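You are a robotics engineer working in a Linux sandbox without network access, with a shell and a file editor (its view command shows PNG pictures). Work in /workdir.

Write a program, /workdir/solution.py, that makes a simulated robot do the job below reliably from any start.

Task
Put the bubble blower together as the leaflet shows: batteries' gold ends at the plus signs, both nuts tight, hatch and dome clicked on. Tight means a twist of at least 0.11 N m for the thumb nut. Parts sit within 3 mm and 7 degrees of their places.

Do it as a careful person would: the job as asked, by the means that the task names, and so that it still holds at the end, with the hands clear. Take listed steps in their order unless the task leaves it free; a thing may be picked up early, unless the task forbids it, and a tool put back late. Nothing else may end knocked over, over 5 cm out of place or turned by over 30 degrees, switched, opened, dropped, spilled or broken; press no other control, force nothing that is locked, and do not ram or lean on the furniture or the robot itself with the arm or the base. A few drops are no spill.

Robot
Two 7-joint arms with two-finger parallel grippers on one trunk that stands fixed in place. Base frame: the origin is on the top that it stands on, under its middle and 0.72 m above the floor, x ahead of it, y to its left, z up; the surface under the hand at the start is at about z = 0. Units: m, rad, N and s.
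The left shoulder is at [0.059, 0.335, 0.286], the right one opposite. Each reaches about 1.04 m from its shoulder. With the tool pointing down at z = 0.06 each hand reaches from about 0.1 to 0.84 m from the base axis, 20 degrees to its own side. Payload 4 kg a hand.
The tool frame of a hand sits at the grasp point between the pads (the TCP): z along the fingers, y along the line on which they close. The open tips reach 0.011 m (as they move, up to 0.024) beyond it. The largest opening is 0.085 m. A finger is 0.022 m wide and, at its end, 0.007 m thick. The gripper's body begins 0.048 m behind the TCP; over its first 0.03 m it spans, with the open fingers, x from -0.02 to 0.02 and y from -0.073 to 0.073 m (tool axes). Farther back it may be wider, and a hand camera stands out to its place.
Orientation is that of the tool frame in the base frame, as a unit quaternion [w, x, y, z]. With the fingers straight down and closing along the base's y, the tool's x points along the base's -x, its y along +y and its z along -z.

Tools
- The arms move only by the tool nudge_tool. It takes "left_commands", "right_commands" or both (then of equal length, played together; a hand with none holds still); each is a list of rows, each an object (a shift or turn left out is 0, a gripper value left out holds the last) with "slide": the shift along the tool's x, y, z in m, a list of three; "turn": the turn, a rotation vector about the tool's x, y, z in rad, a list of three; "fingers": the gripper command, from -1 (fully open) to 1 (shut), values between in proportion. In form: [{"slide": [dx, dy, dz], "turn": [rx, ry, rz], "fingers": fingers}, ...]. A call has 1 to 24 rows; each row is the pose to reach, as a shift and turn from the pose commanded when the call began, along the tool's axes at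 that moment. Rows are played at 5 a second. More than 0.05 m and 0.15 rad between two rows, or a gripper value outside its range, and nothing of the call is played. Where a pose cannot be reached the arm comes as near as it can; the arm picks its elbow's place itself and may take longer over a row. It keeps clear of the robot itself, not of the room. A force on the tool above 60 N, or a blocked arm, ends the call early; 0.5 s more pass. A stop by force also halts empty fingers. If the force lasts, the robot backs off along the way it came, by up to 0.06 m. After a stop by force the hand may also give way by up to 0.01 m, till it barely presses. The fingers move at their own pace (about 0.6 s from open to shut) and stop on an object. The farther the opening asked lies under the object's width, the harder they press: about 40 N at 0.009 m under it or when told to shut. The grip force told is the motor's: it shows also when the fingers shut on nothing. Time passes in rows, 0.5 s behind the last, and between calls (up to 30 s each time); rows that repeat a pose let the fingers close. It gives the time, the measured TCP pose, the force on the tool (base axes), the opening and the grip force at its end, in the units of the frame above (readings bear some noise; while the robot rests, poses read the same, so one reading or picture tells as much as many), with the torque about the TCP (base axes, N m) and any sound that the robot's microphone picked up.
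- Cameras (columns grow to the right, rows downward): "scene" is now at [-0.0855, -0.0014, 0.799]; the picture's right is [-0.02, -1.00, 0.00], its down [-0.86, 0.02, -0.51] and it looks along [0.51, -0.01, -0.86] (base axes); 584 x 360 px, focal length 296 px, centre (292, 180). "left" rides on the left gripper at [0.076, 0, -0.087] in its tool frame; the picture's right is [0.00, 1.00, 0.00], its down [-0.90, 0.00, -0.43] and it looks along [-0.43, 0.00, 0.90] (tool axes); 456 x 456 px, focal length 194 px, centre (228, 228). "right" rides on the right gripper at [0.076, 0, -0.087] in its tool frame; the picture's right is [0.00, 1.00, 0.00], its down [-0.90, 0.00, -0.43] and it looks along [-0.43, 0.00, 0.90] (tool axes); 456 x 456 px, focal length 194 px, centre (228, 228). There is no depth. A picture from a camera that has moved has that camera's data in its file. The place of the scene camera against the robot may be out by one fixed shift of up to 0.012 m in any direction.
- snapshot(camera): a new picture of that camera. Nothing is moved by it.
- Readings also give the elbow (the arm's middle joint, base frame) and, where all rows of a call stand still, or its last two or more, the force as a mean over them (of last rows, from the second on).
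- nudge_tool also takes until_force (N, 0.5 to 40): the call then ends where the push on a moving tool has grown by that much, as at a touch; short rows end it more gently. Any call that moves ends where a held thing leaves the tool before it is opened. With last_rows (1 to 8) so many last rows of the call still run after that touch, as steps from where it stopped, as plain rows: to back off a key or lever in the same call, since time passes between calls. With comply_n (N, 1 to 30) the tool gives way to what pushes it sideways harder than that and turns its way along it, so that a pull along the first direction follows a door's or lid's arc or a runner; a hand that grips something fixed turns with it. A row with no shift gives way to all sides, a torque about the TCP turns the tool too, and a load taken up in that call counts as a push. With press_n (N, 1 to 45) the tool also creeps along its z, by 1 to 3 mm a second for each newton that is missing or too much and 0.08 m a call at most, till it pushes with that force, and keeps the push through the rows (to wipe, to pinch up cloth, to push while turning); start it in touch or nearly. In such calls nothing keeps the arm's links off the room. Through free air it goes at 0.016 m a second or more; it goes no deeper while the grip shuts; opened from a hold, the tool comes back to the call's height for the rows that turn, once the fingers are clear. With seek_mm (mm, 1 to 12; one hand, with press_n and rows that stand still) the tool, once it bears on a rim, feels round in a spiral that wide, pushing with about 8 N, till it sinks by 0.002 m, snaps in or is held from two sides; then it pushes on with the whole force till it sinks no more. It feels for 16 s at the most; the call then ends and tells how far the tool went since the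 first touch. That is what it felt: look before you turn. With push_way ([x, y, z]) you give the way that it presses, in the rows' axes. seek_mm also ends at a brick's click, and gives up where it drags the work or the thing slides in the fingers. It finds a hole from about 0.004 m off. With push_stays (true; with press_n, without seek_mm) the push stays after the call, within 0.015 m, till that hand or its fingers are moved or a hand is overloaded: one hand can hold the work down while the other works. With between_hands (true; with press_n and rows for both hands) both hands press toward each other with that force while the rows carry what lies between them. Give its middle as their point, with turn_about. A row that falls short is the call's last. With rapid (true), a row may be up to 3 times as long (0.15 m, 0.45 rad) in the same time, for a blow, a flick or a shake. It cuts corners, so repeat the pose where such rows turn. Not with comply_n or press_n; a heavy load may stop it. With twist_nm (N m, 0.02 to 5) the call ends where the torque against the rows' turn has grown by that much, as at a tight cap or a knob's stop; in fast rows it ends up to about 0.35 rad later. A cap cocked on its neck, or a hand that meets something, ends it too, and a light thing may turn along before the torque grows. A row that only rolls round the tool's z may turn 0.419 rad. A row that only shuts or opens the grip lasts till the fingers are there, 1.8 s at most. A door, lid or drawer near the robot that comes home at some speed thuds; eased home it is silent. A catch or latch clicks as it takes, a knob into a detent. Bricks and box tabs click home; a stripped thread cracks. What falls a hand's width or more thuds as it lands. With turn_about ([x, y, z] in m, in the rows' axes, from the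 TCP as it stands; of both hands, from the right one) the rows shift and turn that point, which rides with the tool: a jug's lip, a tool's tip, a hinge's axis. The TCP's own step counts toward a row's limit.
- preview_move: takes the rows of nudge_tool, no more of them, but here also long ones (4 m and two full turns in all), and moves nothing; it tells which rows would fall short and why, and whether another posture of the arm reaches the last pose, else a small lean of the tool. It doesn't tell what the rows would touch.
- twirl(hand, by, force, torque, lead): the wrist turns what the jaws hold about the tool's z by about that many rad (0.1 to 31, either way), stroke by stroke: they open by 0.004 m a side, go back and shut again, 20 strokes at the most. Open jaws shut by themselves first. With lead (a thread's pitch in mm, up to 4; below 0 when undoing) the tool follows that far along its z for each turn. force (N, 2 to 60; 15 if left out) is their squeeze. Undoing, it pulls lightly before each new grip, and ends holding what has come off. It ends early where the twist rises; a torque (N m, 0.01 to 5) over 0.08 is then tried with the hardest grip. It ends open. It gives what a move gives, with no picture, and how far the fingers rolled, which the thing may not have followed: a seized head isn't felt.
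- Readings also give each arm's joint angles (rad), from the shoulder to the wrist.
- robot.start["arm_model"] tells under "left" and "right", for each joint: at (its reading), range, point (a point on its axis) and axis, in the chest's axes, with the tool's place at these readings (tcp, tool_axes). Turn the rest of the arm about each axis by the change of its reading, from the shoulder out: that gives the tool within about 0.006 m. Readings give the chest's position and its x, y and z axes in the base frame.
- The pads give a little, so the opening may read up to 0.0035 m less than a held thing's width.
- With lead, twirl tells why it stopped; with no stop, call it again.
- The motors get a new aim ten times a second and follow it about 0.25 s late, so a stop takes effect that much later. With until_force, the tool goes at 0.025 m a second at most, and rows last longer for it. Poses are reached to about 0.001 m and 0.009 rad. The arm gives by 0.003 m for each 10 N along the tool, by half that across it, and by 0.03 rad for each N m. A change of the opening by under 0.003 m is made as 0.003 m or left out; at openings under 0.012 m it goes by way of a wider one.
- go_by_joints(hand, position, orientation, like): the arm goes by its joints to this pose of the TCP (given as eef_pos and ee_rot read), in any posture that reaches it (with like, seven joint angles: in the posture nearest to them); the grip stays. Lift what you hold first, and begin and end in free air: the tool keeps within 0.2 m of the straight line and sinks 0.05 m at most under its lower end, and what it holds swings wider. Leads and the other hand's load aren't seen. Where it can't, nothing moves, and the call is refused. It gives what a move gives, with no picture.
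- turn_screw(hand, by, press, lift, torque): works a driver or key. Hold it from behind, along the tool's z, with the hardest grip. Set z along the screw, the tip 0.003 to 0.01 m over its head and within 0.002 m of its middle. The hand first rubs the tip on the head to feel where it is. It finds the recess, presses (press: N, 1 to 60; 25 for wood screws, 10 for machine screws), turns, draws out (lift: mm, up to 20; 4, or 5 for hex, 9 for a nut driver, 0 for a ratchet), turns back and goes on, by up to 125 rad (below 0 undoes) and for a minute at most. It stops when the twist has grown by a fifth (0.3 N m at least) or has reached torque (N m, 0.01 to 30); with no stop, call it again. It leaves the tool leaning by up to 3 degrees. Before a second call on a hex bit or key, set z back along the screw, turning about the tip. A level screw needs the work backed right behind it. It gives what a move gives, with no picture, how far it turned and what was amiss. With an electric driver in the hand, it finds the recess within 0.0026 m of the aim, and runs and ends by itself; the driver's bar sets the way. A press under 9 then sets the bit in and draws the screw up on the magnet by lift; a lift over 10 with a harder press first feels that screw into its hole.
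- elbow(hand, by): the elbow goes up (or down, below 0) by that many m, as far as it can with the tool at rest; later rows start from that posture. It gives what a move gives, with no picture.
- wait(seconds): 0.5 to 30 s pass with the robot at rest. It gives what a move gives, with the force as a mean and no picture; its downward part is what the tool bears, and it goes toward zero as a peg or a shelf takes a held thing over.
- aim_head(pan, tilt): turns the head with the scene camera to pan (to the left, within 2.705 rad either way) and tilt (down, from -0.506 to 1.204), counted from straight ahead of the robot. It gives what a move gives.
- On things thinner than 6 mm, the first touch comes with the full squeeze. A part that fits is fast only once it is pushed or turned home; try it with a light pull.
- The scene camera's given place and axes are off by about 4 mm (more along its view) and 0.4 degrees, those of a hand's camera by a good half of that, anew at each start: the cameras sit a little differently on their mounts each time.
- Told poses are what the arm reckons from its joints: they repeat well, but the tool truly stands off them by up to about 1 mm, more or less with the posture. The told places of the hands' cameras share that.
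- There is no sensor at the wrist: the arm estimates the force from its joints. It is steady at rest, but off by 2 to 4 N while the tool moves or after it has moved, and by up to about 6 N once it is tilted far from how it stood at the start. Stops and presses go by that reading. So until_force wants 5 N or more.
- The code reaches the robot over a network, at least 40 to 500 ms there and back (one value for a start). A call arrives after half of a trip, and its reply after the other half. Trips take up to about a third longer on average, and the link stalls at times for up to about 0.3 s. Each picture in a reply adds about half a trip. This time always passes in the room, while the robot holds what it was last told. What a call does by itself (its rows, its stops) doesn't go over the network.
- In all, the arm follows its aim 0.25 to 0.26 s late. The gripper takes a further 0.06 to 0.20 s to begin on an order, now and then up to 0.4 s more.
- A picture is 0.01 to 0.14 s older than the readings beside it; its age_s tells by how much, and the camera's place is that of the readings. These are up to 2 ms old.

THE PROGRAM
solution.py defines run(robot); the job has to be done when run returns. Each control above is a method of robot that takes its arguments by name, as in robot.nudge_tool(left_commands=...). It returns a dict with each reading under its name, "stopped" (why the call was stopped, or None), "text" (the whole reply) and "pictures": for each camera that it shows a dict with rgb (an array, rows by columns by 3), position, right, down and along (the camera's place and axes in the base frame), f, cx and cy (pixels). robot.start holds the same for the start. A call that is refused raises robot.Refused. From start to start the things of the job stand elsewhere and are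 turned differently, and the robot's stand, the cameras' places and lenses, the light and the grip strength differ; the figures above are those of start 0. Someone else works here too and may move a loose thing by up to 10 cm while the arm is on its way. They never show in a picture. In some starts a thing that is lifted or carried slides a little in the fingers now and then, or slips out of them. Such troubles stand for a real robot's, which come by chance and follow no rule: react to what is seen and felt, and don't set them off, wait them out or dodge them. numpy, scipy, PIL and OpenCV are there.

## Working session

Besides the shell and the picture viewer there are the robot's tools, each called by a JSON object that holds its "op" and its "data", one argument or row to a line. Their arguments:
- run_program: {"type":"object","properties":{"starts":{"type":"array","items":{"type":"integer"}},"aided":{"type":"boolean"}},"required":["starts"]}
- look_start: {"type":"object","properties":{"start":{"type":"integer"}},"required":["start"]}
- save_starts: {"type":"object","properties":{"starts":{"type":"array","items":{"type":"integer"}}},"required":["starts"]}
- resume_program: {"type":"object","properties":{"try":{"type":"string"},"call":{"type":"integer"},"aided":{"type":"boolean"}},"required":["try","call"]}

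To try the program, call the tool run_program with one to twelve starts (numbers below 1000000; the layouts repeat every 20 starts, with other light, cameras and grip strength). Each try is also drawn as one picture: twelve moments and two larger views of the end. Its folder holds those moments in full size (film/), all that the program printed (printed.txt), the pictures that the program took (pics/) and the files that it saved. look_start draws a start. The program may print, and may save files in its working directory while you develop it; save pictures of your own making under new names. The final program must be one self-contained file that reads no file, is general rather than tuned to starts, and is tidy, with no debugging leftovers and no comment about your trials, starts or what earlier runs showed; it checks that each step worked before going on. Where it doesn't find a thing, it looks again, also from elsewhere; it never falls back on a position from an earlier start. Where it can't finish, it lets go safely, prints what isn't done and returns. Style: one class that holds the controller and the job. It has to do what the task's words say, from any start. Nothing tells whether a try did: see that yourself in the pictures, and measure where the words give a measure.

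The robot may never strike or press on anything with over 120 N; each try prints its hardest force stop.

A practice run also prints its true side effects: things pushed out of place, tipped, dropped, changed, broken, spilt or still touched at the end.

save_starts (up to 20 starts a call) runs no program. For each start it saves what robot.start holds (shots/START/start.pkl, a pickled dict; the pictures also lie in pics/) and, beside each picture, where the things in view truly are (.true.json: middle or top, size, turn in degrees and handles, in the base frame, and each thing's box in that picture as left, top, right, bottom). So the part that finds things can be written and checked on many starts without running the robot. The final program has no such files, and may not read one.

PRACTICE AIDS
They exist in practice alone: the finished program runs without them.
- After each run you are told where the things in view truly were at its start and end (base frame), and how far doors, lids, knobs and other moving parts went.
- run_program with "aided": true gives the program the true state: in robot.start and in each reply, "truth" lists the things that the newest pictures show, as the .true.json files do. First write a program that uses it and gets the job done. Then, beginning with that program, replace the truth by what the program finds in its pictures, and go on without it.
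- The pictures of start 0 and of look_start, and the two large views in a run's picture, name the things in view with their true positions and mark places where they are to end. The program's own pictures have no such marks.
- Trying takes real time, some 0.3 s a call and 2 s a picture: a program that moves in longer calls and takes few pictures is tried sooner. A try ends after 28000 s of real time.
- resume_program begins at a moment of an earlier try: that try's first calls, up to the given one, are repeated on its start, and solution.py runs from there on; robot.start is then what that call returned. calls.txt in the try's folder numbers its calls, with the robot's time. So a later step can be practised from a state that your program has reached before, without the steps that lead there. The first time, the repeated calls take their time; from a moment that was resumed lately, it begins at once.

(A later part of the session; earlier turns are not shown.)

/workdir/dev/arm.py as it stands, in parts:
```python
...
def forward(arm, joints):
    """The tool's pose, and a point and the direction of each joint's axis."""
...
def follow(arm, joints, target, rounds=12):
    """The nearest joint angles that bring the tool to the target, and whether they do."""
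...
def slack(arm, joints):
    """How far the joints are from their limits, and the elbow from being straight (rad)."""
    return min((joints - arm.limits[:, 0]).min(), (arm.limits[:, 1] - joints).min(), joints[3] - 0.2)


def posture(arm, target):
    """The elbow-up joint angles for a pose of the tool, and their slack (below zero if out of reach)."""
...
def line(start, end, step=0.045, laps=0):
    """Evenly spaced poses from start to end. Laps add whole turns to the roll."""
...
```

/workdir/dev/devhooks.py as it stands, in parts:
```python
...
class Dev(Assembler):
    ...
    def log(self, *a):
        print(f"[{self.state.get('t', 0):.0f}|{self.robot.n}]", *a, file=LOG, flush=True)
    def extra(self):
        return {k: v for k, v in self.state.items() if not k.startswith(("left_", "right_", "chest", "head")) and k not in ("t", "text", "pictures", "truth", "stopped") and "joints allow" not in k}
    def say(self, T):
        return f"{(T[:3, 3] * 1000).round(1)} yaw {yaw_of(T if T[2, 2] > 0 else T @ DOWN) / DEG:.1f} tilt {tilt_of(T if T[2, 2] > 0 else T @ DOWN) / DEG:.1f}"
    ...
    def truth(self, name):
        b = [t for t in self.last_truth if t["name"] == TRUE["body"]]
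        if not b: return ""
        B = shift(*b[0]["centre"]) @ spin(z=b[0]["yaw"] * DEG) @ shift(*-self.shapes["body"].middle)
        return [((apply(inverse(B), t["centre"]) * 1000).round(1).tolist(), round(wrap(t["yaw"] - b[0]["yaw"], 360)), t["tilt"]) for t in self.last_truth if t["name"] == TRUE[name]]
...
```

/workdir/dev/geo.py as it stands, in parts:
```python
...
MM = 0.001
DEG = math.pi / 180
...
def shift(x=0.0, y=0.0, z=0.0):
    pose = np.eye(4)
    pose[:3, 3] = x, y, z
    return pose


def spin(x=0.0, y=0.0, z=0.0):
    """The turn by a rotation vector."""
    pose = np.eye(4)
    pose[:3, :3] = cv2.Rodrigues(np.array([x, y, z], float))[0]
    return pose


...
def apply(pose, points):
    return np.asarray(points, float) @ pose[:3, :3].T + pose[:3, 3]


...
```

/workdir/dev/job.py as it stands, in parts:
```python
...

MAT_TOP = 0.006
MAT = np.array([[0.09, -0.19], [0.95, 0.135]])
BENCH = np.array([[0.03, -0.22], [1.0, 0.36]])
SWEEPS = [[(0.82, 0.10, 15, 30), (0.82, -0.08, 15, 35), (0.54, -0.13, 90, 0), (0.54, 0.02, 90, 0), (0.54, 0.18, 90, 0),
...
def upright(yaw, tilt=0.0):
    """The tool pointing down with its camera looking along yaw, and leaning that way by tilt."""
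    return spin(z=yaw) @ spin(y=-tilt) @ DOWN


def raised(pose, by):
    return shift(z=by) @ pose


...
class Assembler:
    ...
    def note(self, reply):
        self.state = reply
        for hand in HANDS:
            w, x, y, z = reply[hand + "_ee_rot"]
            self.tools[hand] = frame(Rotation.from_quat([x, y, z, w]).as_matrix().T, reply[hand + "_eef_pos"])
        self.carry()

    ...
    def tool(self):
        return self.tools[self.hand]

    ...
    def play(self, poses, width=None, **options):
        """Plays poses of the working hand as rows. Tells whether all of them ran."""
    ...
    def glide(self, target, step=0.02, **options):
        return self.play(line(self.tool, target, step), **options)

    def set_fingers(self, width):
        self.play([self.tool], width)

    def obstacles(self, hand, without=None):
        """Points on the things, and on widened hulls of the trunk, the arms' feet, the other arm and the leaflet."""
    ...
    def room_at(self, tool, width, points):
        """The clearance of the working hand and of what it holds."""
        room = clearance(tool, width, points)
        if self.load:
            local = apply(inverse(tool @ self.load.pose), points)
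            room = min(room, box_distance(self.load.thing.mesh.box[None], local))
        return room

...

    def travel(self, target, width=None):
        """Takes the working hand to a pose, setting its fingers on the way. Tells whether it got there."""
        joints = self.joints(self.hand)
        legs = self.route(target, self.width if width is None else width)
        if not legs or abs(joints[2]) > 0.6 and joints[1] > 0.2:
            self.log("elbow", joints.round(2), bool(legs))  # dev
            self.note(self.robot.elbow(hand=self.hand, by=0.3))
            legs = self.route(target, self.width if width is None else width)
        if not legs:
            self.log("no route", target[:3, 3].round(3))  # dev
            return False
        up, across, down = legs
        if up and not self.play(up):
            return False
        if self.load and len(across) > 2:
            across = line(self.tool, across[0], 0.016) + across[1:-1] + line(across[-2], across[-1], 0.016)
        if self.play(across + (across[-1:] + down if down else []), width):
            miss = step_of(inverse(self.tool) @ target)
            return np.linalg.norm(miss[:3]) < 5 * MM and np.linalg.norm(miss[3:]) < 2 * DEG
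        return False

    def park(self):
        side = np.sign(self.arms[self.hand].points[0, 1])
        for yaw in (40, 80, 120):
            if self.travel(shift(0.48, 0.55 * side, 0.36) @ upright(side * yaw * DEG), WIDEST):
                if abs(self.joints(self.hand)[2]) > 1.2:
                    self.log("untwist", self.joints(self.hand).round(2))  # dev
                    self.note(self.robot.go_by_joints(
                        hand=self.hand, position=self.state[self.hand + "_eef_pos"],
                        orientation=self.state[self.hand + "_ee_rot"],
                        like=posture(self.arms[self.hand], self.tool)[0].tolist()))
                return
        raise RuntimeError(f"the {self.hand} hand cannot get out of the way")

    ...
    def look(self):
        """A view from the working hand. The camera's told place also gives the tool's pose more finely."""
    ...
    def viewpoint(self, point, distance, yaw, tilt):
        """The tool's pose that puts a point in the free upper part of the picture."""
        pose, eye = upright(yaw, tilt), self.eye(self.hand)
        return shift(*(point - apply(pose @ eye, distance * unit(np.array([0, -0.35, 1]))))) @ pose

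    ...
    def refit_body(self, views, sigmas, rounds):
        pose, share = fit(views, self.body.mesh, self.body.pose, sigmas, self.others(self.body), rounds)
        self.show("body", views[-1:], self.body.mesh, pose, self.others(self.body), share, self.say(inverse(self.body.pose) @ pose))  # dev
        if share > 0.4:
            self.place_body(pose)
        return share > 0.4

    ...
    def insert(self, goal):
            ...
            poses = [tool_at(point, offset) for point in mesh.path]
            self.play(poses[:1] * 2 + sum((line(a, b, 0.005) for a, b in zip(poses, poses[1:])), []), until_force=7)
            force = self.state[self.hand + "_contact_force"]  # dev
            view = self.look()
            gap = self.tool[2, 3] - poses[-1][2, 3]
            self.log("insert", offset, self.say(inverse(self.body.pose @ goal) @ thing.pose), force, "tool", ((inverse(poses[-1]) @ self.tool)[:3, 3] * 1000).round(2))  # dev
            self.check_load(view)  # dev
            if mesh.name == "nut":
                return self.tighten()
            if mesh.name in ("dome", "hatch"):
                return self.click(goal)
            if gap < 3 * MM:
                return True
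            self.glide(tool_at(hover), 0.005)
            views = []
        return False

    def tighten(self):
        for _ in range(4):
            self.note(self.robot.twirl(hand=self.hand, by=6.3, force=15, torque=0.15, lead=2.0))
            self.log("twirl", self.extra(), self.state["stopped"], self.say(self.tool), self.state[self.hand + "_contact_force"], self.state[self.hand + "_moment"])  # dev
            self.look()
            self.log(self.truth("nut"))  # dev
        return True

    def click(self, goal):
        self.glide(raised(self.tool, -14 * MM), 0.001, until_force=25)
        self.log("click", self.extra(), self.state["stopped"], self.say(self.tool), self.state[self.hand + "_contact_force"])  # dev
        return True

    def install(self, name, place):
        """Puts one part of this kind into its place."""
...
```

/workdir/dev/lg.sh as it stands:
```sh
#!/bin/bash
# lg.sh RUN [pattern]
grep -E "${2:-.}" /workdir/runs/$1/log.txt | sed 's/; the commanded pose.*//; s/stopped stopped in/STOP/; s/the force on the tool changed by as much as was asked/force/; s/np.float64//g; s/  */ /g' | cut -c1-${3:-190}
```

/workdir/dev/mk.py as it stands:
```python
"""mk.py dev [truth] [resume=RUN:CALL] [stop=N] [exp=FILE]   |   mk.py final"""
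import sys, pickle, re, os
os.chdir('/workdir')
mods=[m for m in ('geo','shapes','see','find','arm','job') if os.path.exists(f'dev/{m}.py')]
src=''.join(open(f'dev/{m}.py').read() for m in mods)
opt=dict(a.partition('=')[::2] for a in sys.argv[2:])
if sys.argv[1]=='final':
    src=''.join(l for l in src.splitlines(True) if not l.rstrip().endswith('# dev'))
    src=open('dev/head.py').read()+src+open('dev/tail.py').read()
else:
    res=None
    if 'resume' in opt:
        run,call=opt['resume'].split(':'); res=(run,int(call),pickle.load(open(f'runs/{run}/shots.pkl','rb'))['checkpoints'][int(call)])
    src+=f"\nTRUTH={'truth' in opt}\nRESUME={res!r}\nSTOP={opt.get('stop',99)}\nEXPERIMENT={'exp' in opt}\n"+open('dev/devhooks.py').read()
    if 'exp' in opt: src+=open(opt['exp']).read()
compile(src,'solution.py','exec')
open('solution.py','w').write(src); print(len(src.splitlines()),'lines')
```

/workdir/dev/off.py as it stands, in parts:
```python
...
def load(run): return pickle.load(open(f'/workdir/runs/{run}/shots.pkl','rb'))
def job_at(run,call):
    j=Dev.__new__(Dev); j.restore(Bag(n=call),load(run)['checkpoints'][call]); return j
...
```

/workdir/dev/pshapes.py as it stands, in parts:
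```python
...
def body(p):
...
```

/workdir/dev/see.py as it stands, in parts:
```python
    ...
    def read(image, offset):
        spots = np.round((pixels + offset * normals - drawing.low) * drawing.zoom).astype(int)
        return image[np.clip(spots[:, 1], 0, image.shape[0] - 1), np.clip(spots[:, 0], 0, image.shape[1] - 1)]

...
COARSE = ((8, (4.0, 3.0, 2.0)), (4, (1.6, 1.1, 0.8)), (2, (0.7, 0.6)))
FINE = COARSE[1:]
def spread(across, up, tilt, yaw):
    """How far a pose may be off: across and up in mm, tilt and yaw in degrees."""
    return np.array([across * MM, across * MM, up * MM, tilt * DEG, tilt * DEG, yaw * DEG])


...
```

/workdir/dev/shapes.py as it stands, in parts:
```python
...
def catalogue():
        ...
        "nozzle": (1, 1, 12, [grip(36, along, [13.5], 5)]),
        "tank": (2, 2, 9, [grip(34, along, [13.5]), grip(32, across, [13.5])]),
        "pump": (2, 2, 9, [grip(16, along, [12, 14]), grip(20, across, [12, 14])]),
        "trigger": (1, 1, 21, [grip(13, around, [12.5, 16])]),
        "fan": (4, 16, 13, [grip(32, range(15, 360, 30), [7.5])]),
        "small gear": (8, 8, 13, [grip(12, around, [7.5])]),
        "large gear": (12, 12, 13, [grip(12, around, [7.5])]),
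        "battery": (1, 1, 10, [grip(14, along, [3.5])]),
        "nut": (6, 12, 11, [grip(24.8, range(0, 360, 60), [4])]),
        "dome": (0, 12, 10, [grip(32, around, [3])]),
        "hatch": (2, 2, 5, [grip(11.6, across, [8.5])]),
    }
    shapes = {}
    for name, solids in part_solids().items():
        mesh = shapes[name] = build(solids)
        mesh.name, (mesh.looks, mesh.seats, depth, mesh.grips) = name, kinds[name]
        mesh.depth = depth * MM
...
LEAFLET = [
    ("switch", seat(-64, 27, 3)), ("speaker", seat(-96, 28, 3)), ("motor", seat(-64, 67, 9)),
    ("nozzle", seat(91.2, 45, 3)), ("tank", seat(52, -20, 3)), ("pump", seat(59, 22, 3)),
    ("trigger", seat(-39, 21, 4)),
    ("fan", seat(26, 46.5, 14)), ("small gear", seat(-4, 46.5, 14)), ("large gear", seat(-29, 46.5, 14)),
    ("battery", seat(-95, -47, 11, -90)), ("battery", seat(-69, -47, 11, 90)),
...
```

View /workdir/pics/c.png

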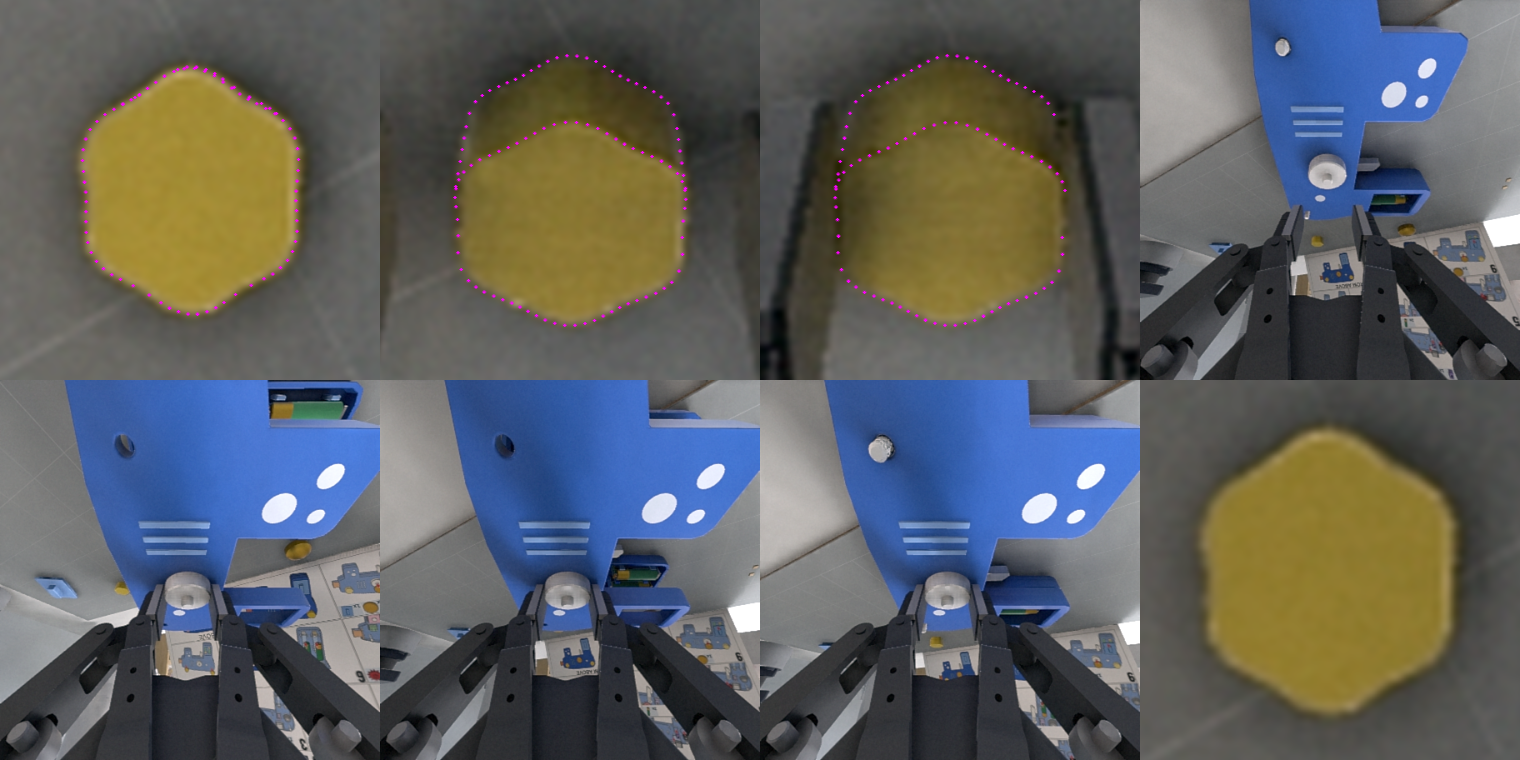

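```bash
cd /workdir; sed -i 's/grip(24.8, range(0, 360, 60), \[4\])/grip(26.7, range(0, 360, 60), [4])/' dev/shapes.py; python dev/mk.py dev truth resume=015_start20:299
```

```text
1282 lines
```

{"op": "resume_program", "data": {
  "try": "015_start20",
  "call": 299,
  "aided": true
}}

```text
start 20: the program ran to its end; ended at 858 s after 146 calls; force stops 0; side effects: none; picture: runs/016_start20/film.png
truly, at the start (base frame, m): bubble blower body middle [0.576, 0.087, 0.029], turned 63.0 degrees; toy motor middle [0.478, -0.115, 0.014], turned 110.0 degrees; soap pump middle [0.201, 0.012, 0.02], turned -149.0 degrees; toy speaker middle [0.231, 0.184, 0.011], turned 149.0 degrees; soap tank middle [0.348, 0.182, 0.014], turned -130.0 degrees; toy trigger middle [0.135, 0.047, 0.019], turned -38.0 degrees; large gear middle [0.403, 0.073, 0.015], turned 32.0 degrees; small gear middle [0.175, 0.204, 0.009], turned 33.0 degrees; bubble blower cover middle [0.866, 0.098, 0.026], turned 153.0 degrees; fan wheel middle [0.26, 0.014, 0.015], turned 17.0 degrees; bubble nozzle middle [0.09, -0.099, 0.02], turned -24.0 degrees; battery middle [0.84, -0.086, 0.013], turned 180.0 degrees; toy switch middle [0.081, 0.09, 0.019], turned 156.0 degrees; battery middle [0.755, -0.086, 0.013], turned 180.0 degrees; thumb nut middle [0.403, -0.123, 0.014], turned -29.0 degrees; thumb nut middle [0.287, -0.119, 0.014], turned -48.0 degrees
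truly, at the end (base frame, m): bubble blower body middle [0.58, 0.091, 0.029], turned 62.0 degrees; bubble blower cover middle [0.575, 0.082, 0.042], turned 62.0 degrees; battery middle [0.59, 0.01, 0.025], turned 152.0 degrees; thumb nut middle [0.476, 0.034, 0.052], turned 3.0 degrees; thumb nut middle [0.56, 0.184, 0.052], turned -3.0 degrees; battery hatch middle [0.172, -0.063, 0.016], turned -32.0 degrees; work board middle [0.52, -0.03, 0.004], turned 180.0 degrees; bubble blower leaflet middle [0.52, -0.305, 0.133], turned 180.0 degrees
RuntimeError('the dome is not in its place') wall 1324 cpu 5
```

```bash
cd /workdir; dev/lg.sh 016_start20 "" 420 | grep -v -E "near|elbow|no route|look " | head -60
```

```text
[450|299] CHECKPOINT 13 nut
[450|299] == nut ('left', 1.5, True, '[ 403. -123. 34.] yaw 151.0 tilt 0.0')
[458|306] held nut #2 [ 402.2 -121.8 5.4] yaw -28.7 tilt 0.1 0.7
[458|306] width 0.0267 0.0267 34.8 in hand [-1.5 0.2 1.3] yaw -0.4 tilt 0.6
[462|309] load nut #3 [445.1 25.1 66.1] yaw 3.2 tilt 0.2 0.77 0.26
[462|309] body body #3 [576.8 87.4 6. ] yaw 63.3 tilt 0.1 0.77 [-0.1 0.2 0. ] yaw -0.1 tilt 0.0
[464|311] load nut #4 [473.7 26.6 55.7] yaw 3.4 tilt 0.2 0.77 0.19
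[464|311] body body #4 [576.9 87.5 6. ] yaw 63.5 tilt 0.1 0.8 [ 0.1 0. -0. ] yaw 0.2 tilt 0.0
[466|312] STOP row 5 (left hand): force
[466|313] insert [0. 0.] [-0.2 -1.3 5.7] yaw -0.1 tilt 0.3 [-0.1, 1.8, 0.7] tool [ 0.03 1.29 -5.67]
[466|313] load nut #5 [473.7 24.7 47.2] yaw 3.3 tilt 0.3 0.76 0.08
[489|314] twirl {'fingers rolled': 6.301, 'strokes': 3} None [476.3 26.4 75.5] yaw 2.1 tilt 0.3 [0.0, 0.5, 1.5] [0.0, 0.01, -0.18]
[489|315] [([-101.2, 64.5, 49.0], -60, 0), ([-316.7, 165.8, 8.0], -111, 0)]
[521|316] twirl {'fingers rolled': 6.283, 'strokes': 3} None [475.5 28.4 74.9] yaw 1.8 tilt 0.5 [0.3, 0.7, 0.5] [0.07, -0.07, -0.12]
[521|317] [([-99.4, 65.4, 48.0], -60, 0), ([-317.1, 166.7, 8.0], -111, 0)]
[553|318] twirl {'fingers rolled': 6.283, 'strokes': 3} None [476.2 29.1 73.8] yaw 1.6 tilt 0.2 [0.8, -0.6, 0.0] [0.26, 0.16, -0.18]
[553|319] [([-101.9, 64.1, 47.0], -59, 0), ([-321.3, 161.5, 8.0], -110, 0)]
[585|320] twirl {'fingers rolled': 6.283, 'strokes': 3} None [474.6 29.6 73.3] yaw 1.8 tilt 0.4 [0.0, -0.5, 1.5] [0.11, -0.06, -0.11]
[585|321] [([-100.6, 65.9, 46.0], -59, 0), ([-320.4, 162.0, 8.0], -110, 0)]
[588|324] body body #10 [579.4 88.5 6. ] yaw 62.0 tilt 0.1 0.81 [ 2. -1.8 0.1] yaw -1.5 tilt 0.0
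[588|324] seated nut #10 [475. 30.2 43.4] yaw 1.9 tilt 0.4 0.8 [0.5 0.4 1.8] yaw -0.1 tilt 0.4 [([-100.6, 65.9, 46.0], -59, 0), ([-320.4, 162.0, 8.0], -110, 0)]
[588|324] CHECKPOINT 14 nut
[588|324] == nut ('left', 1.5, True, '[ 287. -119. 34.] yaw 12.0 tilt 0.0')
[596|331] held nut #13 [ 286.8 -117.5 5.6] yaw -47.7 tilt 0.2 0.75
[596|331] width 0.0264 0.0267 34.9 in hand [-0.1 0.2 1. ] yaw 0.8 tilt 0.2
[602|334] load nut #14 [574.3 205.7 66.6] yaw 1.7 tilt 0.2 0.78 0.25
[602|334] body body #14 [579.9 88.2 6. ] yaw 61.8 tilt 0.1 0.68 [-0. -0.6 0. ] yaw -0.2 tilt 0.0
[604|336] load nut #15 [559.8 179.4 57. ] yaw 2.0 tilt 0.1 0.8 0.2
[604|336] body body #15 [579.2 89. 6.2] yaw 61.8 tilt 0.1 0.78 [0.4 1. 0.2] yaw 0.0 tilt 0.0
[606|337] STOP row 5 (left hand): force
[606|338] insert [0. 0.] [ 0.1 -0.7 5.6] yaw 0.2 tilt 0.1 [-0.9, 1.5, 2.3] tool [ 0.51 -0.44 -5.6 ]
[606|338] load nut #16 [559.1 179.5 47.5] yaw 1.9 tilt 0.2 0.8 0.14
[638|339] twirl {'fingers rolled': 6.301, 'strokes': 3} None [559.5 179.5 75.4] yaw 61.3 tilt 0.3 [0.8, 0.8, 1.4] [-0.02, 0.17, -0.25]
[638|340] [([-101.0, 64.6, 46.0], -59, 0), ([71.7, 61.3, 49.0], -62, 0)]
[670|341] twirl {'fingers rolled': 6.301, 'strokes': 3} None [559.5 179.4 73.9] yaw 60.3 tilt 0.5 [0.0, 1.5, -1.2] [0.01, -0.12, 0.0]
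[670|342] [([-101.0, 64.6, 46.0], -59, 0), ([71.3, 60.0, 48.0], -63, 0)]
[702|343] twirl {'fingers rolled': 6.301, 'strokes': 3} None [560.2 181.9 73.8] yaw 59.0 tilt 0.7 [-0.2, 0.5, 0.3] [-0.04, 0.09, -0.15]
[702|344] [([-100.6, 65.9, 46.0], -59, 0), ([70.8, 60.9, 47.0], -64, 0)]
[734|345] twirl {'fingers rolled': 6.301, 'strokes': 3} None [559.8 183.2 73.9] yaw 57.6 tilt 1.1 [-0.3, 0.3, 0.2] [0.08, -0.08, -0.16]
[734|346] [([-100.2, 65.1, 46.0], -59, 0), ([71.7, 61.3, 46.0], -65, 0)]
[737|349] body body #21 [579.2 89.5 6.2] yaw 62.0 tilt 0.1 0.5 [ 0.5 0.3 -0. ] yaw 0.2 tilt 0.0
[737|349] seated nut #21 [559. 182.6 45.4] yaw 1.7 tilt 0.8 0.75 [0.3 1.8 3.6] yaw -0.3 tilt 0.9 [([-100.2, 65.1, 46.0], -59, 0), ([71.7, 61.3, 46.0], -65, 0)]
[737|349] CHECKPOINT 15 dome
Traceback (most recent call last):
 File "solution.py", line 1271, in run
 else: job.assemble(job.step)
 ~~~~~~~~~~~~^^^^^^^^^^
 File "solution.py", line 1192, in assemble
 self.install(name, place)
 ~~~~~~~~~~~~^^^^^^^^^^^^^
 File "solution.py", line 1252, in install
 super().install(name, place)
 ~~~~~~~~~~~~~~~^^^^^^^^^^^^^
 File "solution.py", line 1180, in install
 raise RuntimeError(f"the {name} is not in its place")
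RuntimeError: the dome is not in its place
```

```bash
cd /workdir; python - <<'EOF'
p='/workdir/dev/job.py'; s=open(p).read()
old=s[s.index('    def tighten'):s.index('    def click')]
new='''    def roll(self, angle, axis, sink=0.0, **options):
        """Turns the hand clockwise about an upright axis through a point, sinking on the way."""
        count = math.ceil(abs(angle) / 0.4)
        return self.play([shift(*axis[:2], -sink * k / count) @ spin(z=-angle * k / count) @ shift(*-axis[:2]) @ self.tool
                          for k in range(1, count + 1)], rapid=True, **options)

    def roll_room(self):
        """How far the wrist can turn clockwise and back, in sixths of a turn."""
        arm, joints = self.arms[self.hand], self.joints(self.hand)
        pose, _, axes = forward(arm, joints)
        angle = joints[6] * np.sign(axes[6] @ pose[:3, 2])
        return [(arm.limits[6, 1] - 0.12 - sign * angle) // (60 * DEG) * 60 * DEG for sign in (1, -1)]

    def tighten(self, goal):
        turned = 0.0
        while turned < 5 * 2 * math.pi:
            axis = (self.body.pose @ goal)[:3, 3]
            angle = min(self.roll_room()[0], 5 * 2 * math.pi - turned + 0.01)
            if angle > 0:
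                ok = self.roll(angle, axis, PITCH * angle / (2 * math.pi), twist_nm=0.1)
                turned += angle
                self.log("roll", round(angle, 2), self.say(self.tool), self.state[self.hand + "_contact_force"], self.state[self.hand + "_moment"])  # dev
            self.load = None
            self.set_fingers(0.036)
            self.roll(-self.roll_room()[1], axis)
            view = self.look()
            self.refit_body([view], spread(1.5, 0.5, 0.15, 1), FINE)
            self.log(self.truth("nut"))  # dev
            self.set_fingers(0.0)
        for _ in range(2):
            self.note(self.robot.twirl(hand=self.hand, by=12, force=15, torque=0.15, lead=1.0))
            self.log("twirl", self.extra(), self.state["stopped"], self.say(self.tool), self.state[self.hand + "_contact_force"], self.state[self.hand + "_moment"])  # dev
            self.log(self.state["text"][-500:])  # dev
            view = self.look()
            self.refit_body([view], spread(1.5, 0.5, 0.15, 1), FINE)
            self.log(self.truth("nut"), [t for t in self.last_truth if "nut" in t["name"] or "body" in t["name"]])  # dev
        raise SystemExit

'''
s=s.replace(old,new).replace('return self.tighten()','return self.tighten(goal)').replace('MAT_TOP = 0.006\n','MAT_TOP = 0.006\nPITCH = 1 * MM\n')
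open(p,'w').write(s)
EOF
python dev/mk.py dev truth resume=015_start20:299
```

```text
1313 lines
```

{"op": "resume_program", "data": {
  "try": "015_start20",
  "call": 299,
  "aided": true
}}

```text
start 20: the program ran to its end; ended at 528 s after 51 calls; force stops 0; side effects: none; picture: runs/017_start20/film.png
truly, at the start (base frame, m): bubble blower body middle [0.576, 0.087, 0.029], turned 63.0 degrees; toy motor middle [0.478, -0.115, 0.014], turned 110.0 degrees; soap pump middle [0.201, 0.012, 0.02], turned -149.0 degrees; toy speaker middle [0.231, 0.184, 0.011], turned 149.0 degrees; soap tank middle [0.348, 0.182, 0.014], turned -130.0 degrees; toy trigger middle [0.135, 0.047, 0.019], turned -38.0 degrees; large gear middle [0.403, 0.073, 0.015], turned 32.0 degrees; small gear middle [0.175, 0.204, 0.009], turned 33.0 degrees; bubble blower cover middle [0.866, 0.098, 0.026], turned 153.0 degrees; fan wheel middle [0.26, 0.014, 0.015], turned 17.0 degrees; bubble nozzle middle [0.09, -0.099, 0.02], turned -24.0 degrees; battery middle [0.84, -0.086, 0.013], turned 180.0 degrees; toy switch middle [0.081, 0.09, 0.019], turned 156.0 degrees; battery middle [0.755, -0.086, 0.013], turned 180.0 degrees; thumb nut middle [0.403, -0.123, 0.014], turned -29.0 degrees; thumb nut middle [0.287, -0.119, 0.014], turned -48.0 degrees
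truly, at the end (base frame, m): bubble blower body middle [0.579, 0.088, 0.029], turned 61.0 degrees; bubble blower cover middle [0.574, 0.079, 0.042], turned 61.0 degrees; bubble nozzle middle [0.591, 0.203, 0.024], turned 61.0 degrees; battery middle [0.588, 0.006, 0.025], turned 151.0 degrees; battery middle [0.576, -0.017, 0.025], turned -28.0 degrees; thumb nut middle [0.474, 0.031, 0.054], turned 54.0 degrees; thumb nut middle [0.287, -0.119, 0.014], turned -48.0 degrees; battery hatch middle [0.172, -0.063, 0.016], turned -32.0 degrees; gold dome middle [0.59, -0.161, 0.014], turned -145.0 degrees; work board middle [0.52, -0.03, 0.004], turned 180.0 degrees; bubble blower leaflet middle [0.52, -0.305, 0.133], turned 180.0 degrees
ValueError('number sections must be larger than 0.') wall 300 cpu 2
```

```bash
cd /workdir; dev/lg.sh 017_start20 "" 620 | grep -v -E "near|elbow|no route|look " | tail -n +9| head -70
```

```text
[467|312] STOP row 5 (left hand): force
[467|313] insert [0. 0.] [ 0.2 -0.3 6.1] yaw 0.1 tilt 0.3 [-0.1, 1.9, 2.1] tool [-0.01 0.39 -6.14]
[467|313] load nut #5 [473.8 25.9 47.7] yaw 3.4 tilt 0.3 0.78 0.07
[469|314] STOP row 2 (left hand): the torque grew by the amount asked
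[469|314] roll 2.09 [472.9 25.7 76.1] yaw 164.3 tilt 0.3 [0.6, -0.7, 0.6] [0.2, -0.09, -0.06]
[474|317] body body #6 [576.4 88.1 5.8] yaw 63.5 tilt 0.1 0.76 [ 0.4 0.7 -0.3] yaw 0.1 tilt 0.0
[474|317] [([-101.2, 64.5, 50.0], -79, 0), ([-314.9, 164.4, 8.0], -111, 0)]
[477|319] STOP row 4 (left hand): the torque grew by the amount asked
[477|319] roll 5.24 [473.8 26.5 76.6] yaw -64.9 tilt 0.3 [-0.2, 0.3, 1.2] [0.15, 0.08, 0.05]
[480|322] body body #7 [577.1 88.9 5.6] yaw 63.2 tilt 0.1 0.8 [ 1. -0.3 -0.1] yaw -0.3 tilt 0.0
[480|322] [([-101.7, 65.4, 50.0], -129, 0), ([-316.2, 164.9, 8.0], -111, 0)]
[488|324] roll 5.24 [473.2 28.5 76.3] yaw 55.0 tilt 0.2 [-4.6, 2.7, 3.8] [0.09, -0.14, -0.17]
[494|327] body body #8 [577.5 89.2 5.6] yaw 62.7 tilt 0.1 0.8 [ 0.5 -0.2 -0. ] yaw -0.5 tilt 0.0
[494|327] [([-100.8, 65.9, 49.0], -69, 0), ([-316.2, 164.9, 8.0], -111, 0)]
[498|329] STOP row 3 (left hand): the torque grew by the amount asked
[498|329] roll 4.19 [474.7 27.1 75.5] yaw -105.0 tilt 0.2 [0.8, -0.2, 2.0] [0.15, 0.13, -0.09]
[500|332] body body #9 [579.6 89.8 5.7] yaw 62.8 tilt 0.1 0.81 [ 1.5 -1.6 0.1] yaw 0.1 tilt 0.0
[500|332] [([-100.8, 65.9, 49.0], -110, 0), ([-318.0, 166.2, 8.0], -111, 0)]
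[505|334] STOP row 5 (left hand): the torque grew by the amount asked
[505|334] roll 4.19 [475.4 30.2 75.8] yaw -135.6 tilt 0.3 [-0.5, 1.6, 0.1] [0.16, -0.09, 0.09]
[509|337] body body #10 [580. 90.6 5.7] yaw 62.5 tilt 0.1 0.79 [ 1. 0.1 -0. ] yaw -0.3 tilt 0.0
[509|337] [([-101.0, 64.6, 49.0], 161, 0), ([-320.9, 160.6, 8.0], -110, 0)]
[514|339] STOP row 4 (left hand): the torque grew by the amount asked
[514|339] roll 5.24 [473.8 29.4 76. ] yaw -90.8 tilt 0.3 [-0.5, 0.7, 1.3] [0.06, -0.36, 0.01]
[517|342] body body #11 [578.9 89.5 5.7] yaw 62.1 tilt 0.0 0.75 [-1.5 0.4 -0. ] yaw -0.3 tilt 0.0
[517|342] [([-100.6, 65.9, 48.0], 86, 0), ([-320.0, 161.1, 8.0], -110, 0)]
[520|344] STOP row 2 (left hand): the torque grew by the amount asked
[520|344] roll 4.19 [475.2 27.2 76. ] yaw -64.2 tilt 0.4 [1.1, -0.2, 0.5] [0.04, 0.07, -0.06]
[523|347] body body #12 [579. 89.3 5.6] yaw 62.1 tilt 0.0 0.8 [-0.1 -0.2 -0.1] yaw 0.0 tilt 0.0
[523|347] [([-100.2, 65.1, 48.0], 52, 0), ([-319.5, 160.2, 8.0], -110, 0)]
[527|349] roll 1.06 [475.6 27.9 76.3] yaw -64.4 tilt 0.5 [-0.5, -0.9, 0.9] [0.08, 0.2, -0.1]
Traceback (most recent call last):
 File "solution.py", line 1302, in run
 else: job.assemble(job.step)
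 ~~~~~~~~~~~~^^^^^^^^^^
 File "solution.py", line 1223, in assemble
 self.install(name, place)
 ~~~~~~~~~~~~^^^^^^^^^^^^^
 File "solution.py", line 1283, in install
 super().install(name, place)
 ~~~~~~~~~~~~~~~^^^^^^^^^^^^^
 File "solution.py", line 1198, in install
 if way.goal is None or not self.insert(way.goal):
 ~~~~~~~~~~~^^^^^^^^^^
 File "solution.py", line 1128, in insert
 return self.tighten(goal)
 ~~~~~~~~~~~~^^^^^^
 File "solution.py", line 1161, in tighten
 self.roll(-self.roll_room()[1], axis)
 ~~~~~~~~~^^^^^^^^^^^^^^^^^^^^^^^^^^^^
 File "solution.py", line 1140, in roll
 return self.play([shift(*axis[:2], -sink * k / count) @ spin(z=-angle * k / count) @ shift(*-axis[:2]) @ self.tool
 ~~~~~~~~~^^^^^^^^^^^^^^^^^^^^^^^^^^^^^^^^^^^^^^^^^^^^^^^^^^^^^^^^^^^^^^^^^^^^^^^^^^^^^^^^^^^^^^^^^^^^^^^^^^
 File "solution.py", line 741, in play
 for batch in np.array_split(poses, math.ceil(len(poses) / 24)):
 ~~~~~~~~~~~~~~^^^^^^^^^^^^^^^^^^^^^^^^^^^^^^^^^^^
ValueError: number sections must be larger than 0.
```

```bash
cd /workdir; python - <<'EOF'
p='/workdir/dev/job.py'; s=open(p).read()
old=s[s.index('    def roll(self'):s.index('    def click')]
new='''    def tighten(self, goal):
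        self.load.thing.pose = self.body.pose @ goal
        for by in (31, 12, 3):
            self.note(self.robot.twirl(hand=self.hand, by=by, force=15, torque=0.15, lead=1.0))
            self.log("twirl", self.extra(), self.state["stopped"], self.say(self.tool), self.state[self.hand + "_contact_force"], self.state[self.hand + "_moment"])  # dev
            self.log(self.state["text"][:300], "...", self.state["text"][-300:])  # dev
            view = self.look()
            self.refit_body([view], spread(3, 0.5, 0.15, 3), COARSE)
            self.log(self.truth("nut"), [t for t in self.last_truth if "nut" in t["name"] or "body" in t["name"]])  # dev
        return True

'''
s=s.replace(old,new)
open(p,'w').write(s)
EOF
cat > /tmp/e1.py <<'EOF'
def experiment(job):
    job.things.append(Bag(mesh=job.shapes["dome"], pose=shift(0.59,-0.161,0.006), fitted=False, lost=False))
    for k in (13, 15, 16):
        job.install(*LEAFLET[k])
EOF
python dev/mk.py dev truth resume=015_start20:299 exp=/tmp/e1.py; uptime
```

```text
1290 lines
 08:39:27 up  2:45,  0 users,  load average: 0.10, 0.06, 0.02
```

{"op": "resume_program", "data": {
  "try": "015_start20",
  "call": 299,
  "aided": true
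}}

```text
start 20: the program ran to its end; ended at 621 s after 26 calls; force stops 0; side effects: none; picture: runs/018_start20/film.png
truly, at the start (base frame, m): bubble blower body middle [0.576, 0.087, 0.029], turned 63.0 degrees; toy motor middle [0.478, -0.115, 0.014], turned 110.0 degrees; soap pump middle [0.201, 0.012, 0.02], turned -149.0 degrees; toy speaker middle [0.231, 0.184, 0.011], turned 149.0 degrees; soap tank middle [0.348, 0.182, 0.014], turned -130.0 degrees; toy trigger middle [0.135, 0.047, 0.019], turned -38.0 degrees; large gear middle [0.403, 0.073, 0.015], turned 32.0 degrees; small gear middle [0.175, 0.204, 0.009], turned 33.0 degrees; bubble blower cover middle [0.866, 0.098, 0.026], turned 153.0 degrees; fan wheel middle [0.26, 0.014, 0.015], turned 17.0 degrees; bubble nozzle middle [0.09, -0.099, 0.02], turned -24.0 degrees; battery middle [0.84, -0.086, 0.013], turned 180.0 degrees; toy switch middle [0.081, 0.09, 0.019], turned 156.0 degrees; battery middle [0.755, -0.086, 0.013], turned 180.0 degrees; thumb nut middle [0.403, -0.123, 0.014], turned -29.0 degrees; thumb nut middle [0.287, -0.119, 0.014], turned -48.0 degrees
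truly, at the end (base frame, m): bubble blower body middle [0.576, 0.086, 0.029], turned 63.0 degrees; bubble blower cover middle [0.571, 0.077, 0.042], turned 63.0 degrees; battery middle [0.586, 0.004, 0.025], turned 153.0 degrees; battery middle [0.574, -0.018, 0.025], turned -27.0 degrees; thumb nut middle [0.472, 0.027, 0.051], turned 35.0 degrees; thumb nut middle [0.287, -0.119, 0.014], turned -48.0 degrees; battery hatch middle [0.172, -0.063, 0.016], turned -32.0 degrees; gold dome middle [0.59, -0.161, 0.014], turned -145.0 degrees; work board middle [0.52, -0.03, 0.004], turned 180.0 degrees; bubble blower leaflet middle [0.52, -0.305, 0.133], turned 180.0 degrees
RuntimeError('the left hand cannot get out of the way') wall 529 cpu 3
```

```bash
cd /workdir; dev/lg.sh 018_start20 "" 520 | grep -v -E "near|elbow|no route|look |^(left|right|chest|head)" | tail -n +9| head -70
```

```text
[466|312] STOP row 5 (left hand): force
[466|313] insert [0. 0.] [ 0.1 -0.5 6.2] yaw -0.2 tilt 0.1 [0.9, -0.3, 1.6] tool [ 0.07 0.54 -6.21]
[466|313] load nut #5 [473.7 25.6 47.7] yaw 3.1 tilt 0.2 0.77 0.05
[529|314] twirl {'fingers rolled': 15.882, 'strokes': 6} None [471.9 26. 75. ] yaw -5.7 tilt 0.7 [-1.3, 0.3, 0.3] [0.21, -0.25, -0.08]
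[529|314] t: 529.3
fingers rolled: 15.882
strokes: 6
[529|315] body body #6 [575.8 87.9 5.9] yaw 63.3 tilt 0.1 0.76 [-0.1 1.1 -0.1] yaw -0.2 tilt 0.0
[529|315] [([-101.7, 65.4, 48.0], 111, 0), ([-314.9, 164.4, 8.0], -111, 0)] [{'name': 'bubble blower body', 'centre': [0.576, 0.086, 0.029], 'size': [0.242, 0.174, 0.046], 'yaw': 63.0, 'tilt': 0, 'foot_top_z': [0.006, 0.052]}, {'name': 'thumb nut', 'centre': [0.472, 0.026, 0.054], 'size': [0.027, 0.027, 0.015], 'yaw': 174.0, 'tilt': 0, 'foot_top_z': [0.046, 0.061]}, {'name': 'thumb nut', 'centre': [0.287, -0.119, 0.014], 'size': [0.027, 0.027, 0.015], 'yaw': -48.0, 'tilt': 0, 'foot_top_z': [0.006, 0.021]}]
[588|316] twirl {'fingers rolled': 12.008, 'strokes': 5} None [472.2 26.6 73.9] yaw 26.6 tilt 0.2 [0.3, -0.2, 0.5] [0.23, 0.08, -0.07]
[588|316] t: 587.6
fingers rolled: 12.008
strokes: 5
[588|317] body body #7 [575.9 88.3 5.9] yaw 63.2 tilt 0.1 0.81 [0.5 0.1 0. ] yaw -0.1 tilt 0.0
[588|317] [([-100.3, 65.0, 46.0], 144, 0), ([-314.9, 164.4, 8.0], -111, 0)] [{'name': 'bubble blower body', 'centre': [0.576, 0.086, 0.029], 'size': [0.242, 0.174, 0.046], 'yaw': 63.0, 'tilt': 0, 'foot_top_z': [0.006, 0.052]}, {'name': 'thumb nut', 'centre': [0.473, 0.027, 0.052], 'size': [0.027, 0.027, 0.015], 'yaw': -153.0, 'tilt': 0, 'foot_top_z': [0.044, 0.059]}, {'name': 'thumb nut', 'centre': [0.287, -0.119, 0.014], 'size': [0.027, 0.027, 0.015], 'yaw': -48.0, 'tilt': 0, 'foot_top_z': [0.006, 0.021]}]
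[612|318] twirl {'fingers rolled': 3.002, 'strokes': 3} None [472. 26.6 74.2] yaw 34.6 tilt 0.5 [0.1, 0.9, 1.1] [-0.01, -0.08, -0.1]
[612|318] t: 611.8
fingers rolled: 3.002
strokes: 3
[612|319] body body #8 [575.6 88.1 5.9] yaw 63.2 tilt 0.1 0.79 [-0.4 0.1 0. ] yaw 0.0 tilt 0.0
[612|319] [([-100.8, 65.9, 45.0], -28, 0), ([-314.9, 164.4, 8.0], -111, 0)] [{'name': 'bubble blower body', 'centre': [0.576, 0.086, 0.029], 'size': [0.242, 0.174, 0.046], 'yaw': 63.0, 'tilt': 0, 'foot_top_z': [0.006, 0.052]}, {'name': 'thumb nut', 'centre': [0.472, 0.027, 0.051], 'size': [0.027, 0.027, 0.015], 'yaw': 35.0, 'tilt': 0, 'foot_top_z': [0.044, 0.059]}, {'name': 'thumb nut', 'centre': [0.287, -0.119, 0.014], 'size': [0.027, 0.027, 0.015], 'yaw': -48.0, 'tilt': 0, 'foot_top_z': [0.006, 0.021]}]
[615|322] body body #9 [575.8 88. 6. ] yaw 63.0 tilt 0.1 0.82 [ 0. -0.2 0.1] yaw -0.2 tilt 0.0
[615|322] seated nut #9 [472.5 27.6 42.2] yaw 2.4 tilt 0.5 0.62 [0.4 0.1 0.6] yaw -0.6 tilt 0.4 [([-100.8, 65.9, 45.0], -28, 0), ([-314.9, 164.4, 8.0], -111, 0)]
[615|322] CHECKPOINT 15 dome
[615|322] == dome ('right', 4.1, True, '[ 590. -161. 32.6] yaw -90.0 tilt 0.0')
Traceback (most recent call last):
 File "solution.py", line 1274, in run
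 if EXPERIMENT: experiment(job)
 ~~~~~~~~~~^^^^^
 File "solution.py", line 1290, in experiment
 job.install(*LEAFLET[k])
 ~~~~~~~~~~~^^^^^^^^^^^^^
 File "solution.py", line 1256, in install
 super().install(name, place)
 ~~~~~~~~~~~~~~~^^^^^^^^^^^^^
 File "solution.py", line 1166, in install
 self.use(way.hand)
 ~~~~~~~~^^^^^^^^^^
 File "solution.py", line 856, in use
 self.park()
 ~~~~~~~~~^^
 File "solution.py", line 850, in park
 raise RuntimeError(f"the {self.hand} hand cannot get out of the way")
RuntimeError: the left hand cannot get out of the way
```

```bash
cd /workdir; dev/lg.sh 018_start20 "elbow|no route" | tail -4; cat > /tmp/a.py <<'EOF'
exec(open('/workdir/dev/off.py').read())
j=job_at('018_start20',322)
arm=j.arms['left']; print(j.joints('left'), j.say(j.tool))
pts=j.obstacles('left')
for yaw in (40,80,120):
    T=shift(0.48,0.55,0.36)@upright(yaw*DEG); q,s=posture(arm,T); print(q.round(2),s)
    for laps in (-1,0,1):
        q=j.joints('left'); ok=True; m=9
        for P in line(j.tool,T,0.048,laps):
            q,r=follow(arm,q,P); ok&=r; m=min(m,slack(arm,q))
        print(yaw,laps,q.round(2),ok,m, min(j.room_at(P,0.085,pts) for P in line(j.tool,T,0.016,laps)))
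EOF
python /tmp/a.py
```

```text
[618|323] elbow [-2.39 -0.68 -2.87 1.54 -0.2 0.94 2.11] False
[620|324] no route [0.48 0.55 0.36]
[620|324] elbow [-2.39 -0.68 -2.87 1.54 -0.2 0.94 2.11] False
[621|325] no route [0.48 0.55 0.36]
[-2.047 -0.82  -2.248  1.532 -0.681  1.115  2.482] [472.2  27.4 119.9] yaw 34.7 tilt 0.5
[-0.48  0.39  0.01  1.2  -0.    1.55  2.93] 0.12367090525218849
40 -1 [-3.08 -1.06 -1.03  1.18 -1.21  2.21 -2.46] True -0.170518822503821 0.03
40 0 [-3.11 -0.54 -2.1   1.18 -0.46  1.66  3.34] True -0.28832209421790855 0.03
40 1 [-3.76 -0.39 -3.28  1.21  0.05  1.55  9.22] True -6.164370728789555 0.03
[-0.48  0.39  0.01  1.2  -0.    1.55  2.23] 0.4888597854346588
80 -1 [-3.11 -1.1  -0.95  1.18 -1.28  2.28 -3.13] True -0.23430179254410044 0.03
80 0 [-3.06 -0.59 -1.96  1.18 -0.54  1.7   2.7 ] True -0.010242281383283647 0.03
80 1 [-3.67 -0.39 -3.14  1.2  -0.    1.55  8.56] True -5.509867996721914 0.03
[-0.48  0.39  0.01  1.2  -0.    1.55  1.53] 0.4887835182066187
120 -1 [-3.14 -1.14 -0.88  1.18 -1.34  2.33 -3.81] True -0.7537184950644993 0.03
120 0 [-3.03 -0.64 -1.82  1.17 -0.63  1.74  2.07] True 0.025394044145859773 0.03
120 1 [-3.59 -0.39 -3.01  1.2  -0.05  1.55  7.91] True -4.853342773578535 0.03
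```

```bash
cd /workdir; python - <<'EOF'
p='/workdir/dev/job.py'; s=open(p).read()
def rep(a,b):
    global s
    assert a in s, a
    s=s.replace(a,b)
old=s[s.index('                if abs(self.joints(self.hand)[2]) > 1.2:'):s.index('                return\n        raise RuntimeError(f"the {self.hand} hand')]
rep(old,'')
rep('''            self.note(self.robot.elbow(hand=self.hand, by=0.3))
            legs''','''            self.straighten()
            legs''')
rep('''    def travel(self, target''','''    def straighten(self):
        """Brings a drifted elbow back up. An empty arm that has swung over goes by its joints, high above the table."""
        hand = self.hand
        self.note(self.robot.elbow(hand=hand, by=0.3))
        if abs(self.joints(hand)[2]) > 1.4 and not self.load and self.glide(raised(self.tool, 0.36 - self.tool[2, 3]), 0.045):
            self.log("untwist", self.joints(hand).round(2))  # dev
            self.note(self.robot.go_by_joints(hand=hand, position=self.state[hand + "_eef_pos"],
                                              orientation=self.state[hand + "_ee_rot"],
                                              like=posture(self.arms[hand], self.tool)[0].tolist()))

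    def travel(self, target''')
rep("if not legs or abs(joints[2]) > 0.6 and joints[1] > 0.2:","if not legs or abs(joints[2]) > 0.6 and abs(joints[1]) > 0.2:")
rep('''        self.glide(raised(self.tool, -14 * MM), 0.001, until_force=25)
''','''        self.glide(raised(self.tool, -14 * MM), 0.001, until_force=25)
        self.log(self.state["text"][:200], "...", self.state["text"][-200:])  # dev
''')
open(p,'w').write(s)
EOF
cat > /tmp/e1.py <<'EOF'
def experiment(job):
    job.things.append(Bag(mesh=job.shapes["dome"], pose=shift(0.59,-0.161,0.006), fitted=False, lost=False))
    for k in (15, 16):
        job.install(*LEAFLET[k])
    for yaw in (60, 150):
        job.travel(job.viewpoint(apply(job.body.pose, [-0.06,0,0.04]), 0.17, yaw*DEG, 30*DEG)); job.look()
EOF
python dev/mk.py dev truth resume=015_start20:299 exp=/tmp/e1.py
```

```text
1297 lines
```

{"op": "resume_program", "data": {
  "try": "015_start20",
  "call": 299,
  "aided": true
}}

```text
start 20: the program ran to its end; ended at 563 s after 63 calls; force stops 0; side effects: none; picture: runs/019_start20/film.png
truly, at the start (base frame, m): bubble blower body middle [0.576, 0.087, 0.029], turned 63.0 degrees; toy motor middle [0.478, -0.115, 0.014], turned 110.0 degrees; soap pump middle [0.201, 0.012, 0.02], turned -149.0 degrees; toy speaker middle [0.231, 0.184, 0.011], turned 149.0 degrees; soap tank middle [0.348, 0.182, 0.014], turned -130.0 degrees; toy trigger middle [0.135, 0.047, 0.019], turned -38.0 degrees; large gear middle [0.403, 0.073, 0.015], turned 32.0 degrees; small gear middle [0.175, 0.204, 0.009], turned 33.0 degrees; bubble blower cover middle [0.866, 0.098, 0.026], turned 153.0 degrees; fan wheel middle [0.26, 0.014, 0.015], turned 17.0 degrees; bubble nozzle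 middle [0.09, -0.099, 0.02], turned -24.0 degrees; battery middle [0.84, -0.086, 0.013], turned 180.0 degrees; toy switch middle [0.081, 0.09, 0.019], turned 156.0 degrees; battery middle [0.755, -0.086, 0.013], turned 180.0 degrees; thumb nut middle [0.403, -0.123, 0.014], turned -29.0 degrees; thumb nut middle [0.287, -0.119, 0.014], turned -48.0 degrees
truly, at the end (base frame, m): bubble blower body middle [0.576, 0.086, 0.029], turned 63.0 degrees; toy trigger middle [0.558, 0.053, 0.023], turned 63.0 degrees; bubble blower cover middle [0.572, 0.077, 0.042], turned 63.0 degrees; bubble nozzle middle [0.584, 0.201, 0.024], turned 64.0 degrees; battery middle [0.576, -0.019, 0.025], turned -26.0 degrees; thumb nut middle [0.403, -0.123, 0.014], turned -29.0 degrees; thumb nut middle [0.287, -0.119, 0.014], turned -48.0 degrees; battery hatch middle [0.582, -0.007, 0.047], turned -117.0 degrees; gold dome middle [0.534, 0.085, 0.064], turned -142.0 degrees; work board middle [0.52, -0.03, 0.004], turned 180.0 degrees; bubble blower leaflet middle [0.52, -0.305, 0.133], turned 180.0 degrees
done wall 195 cpu 6
```

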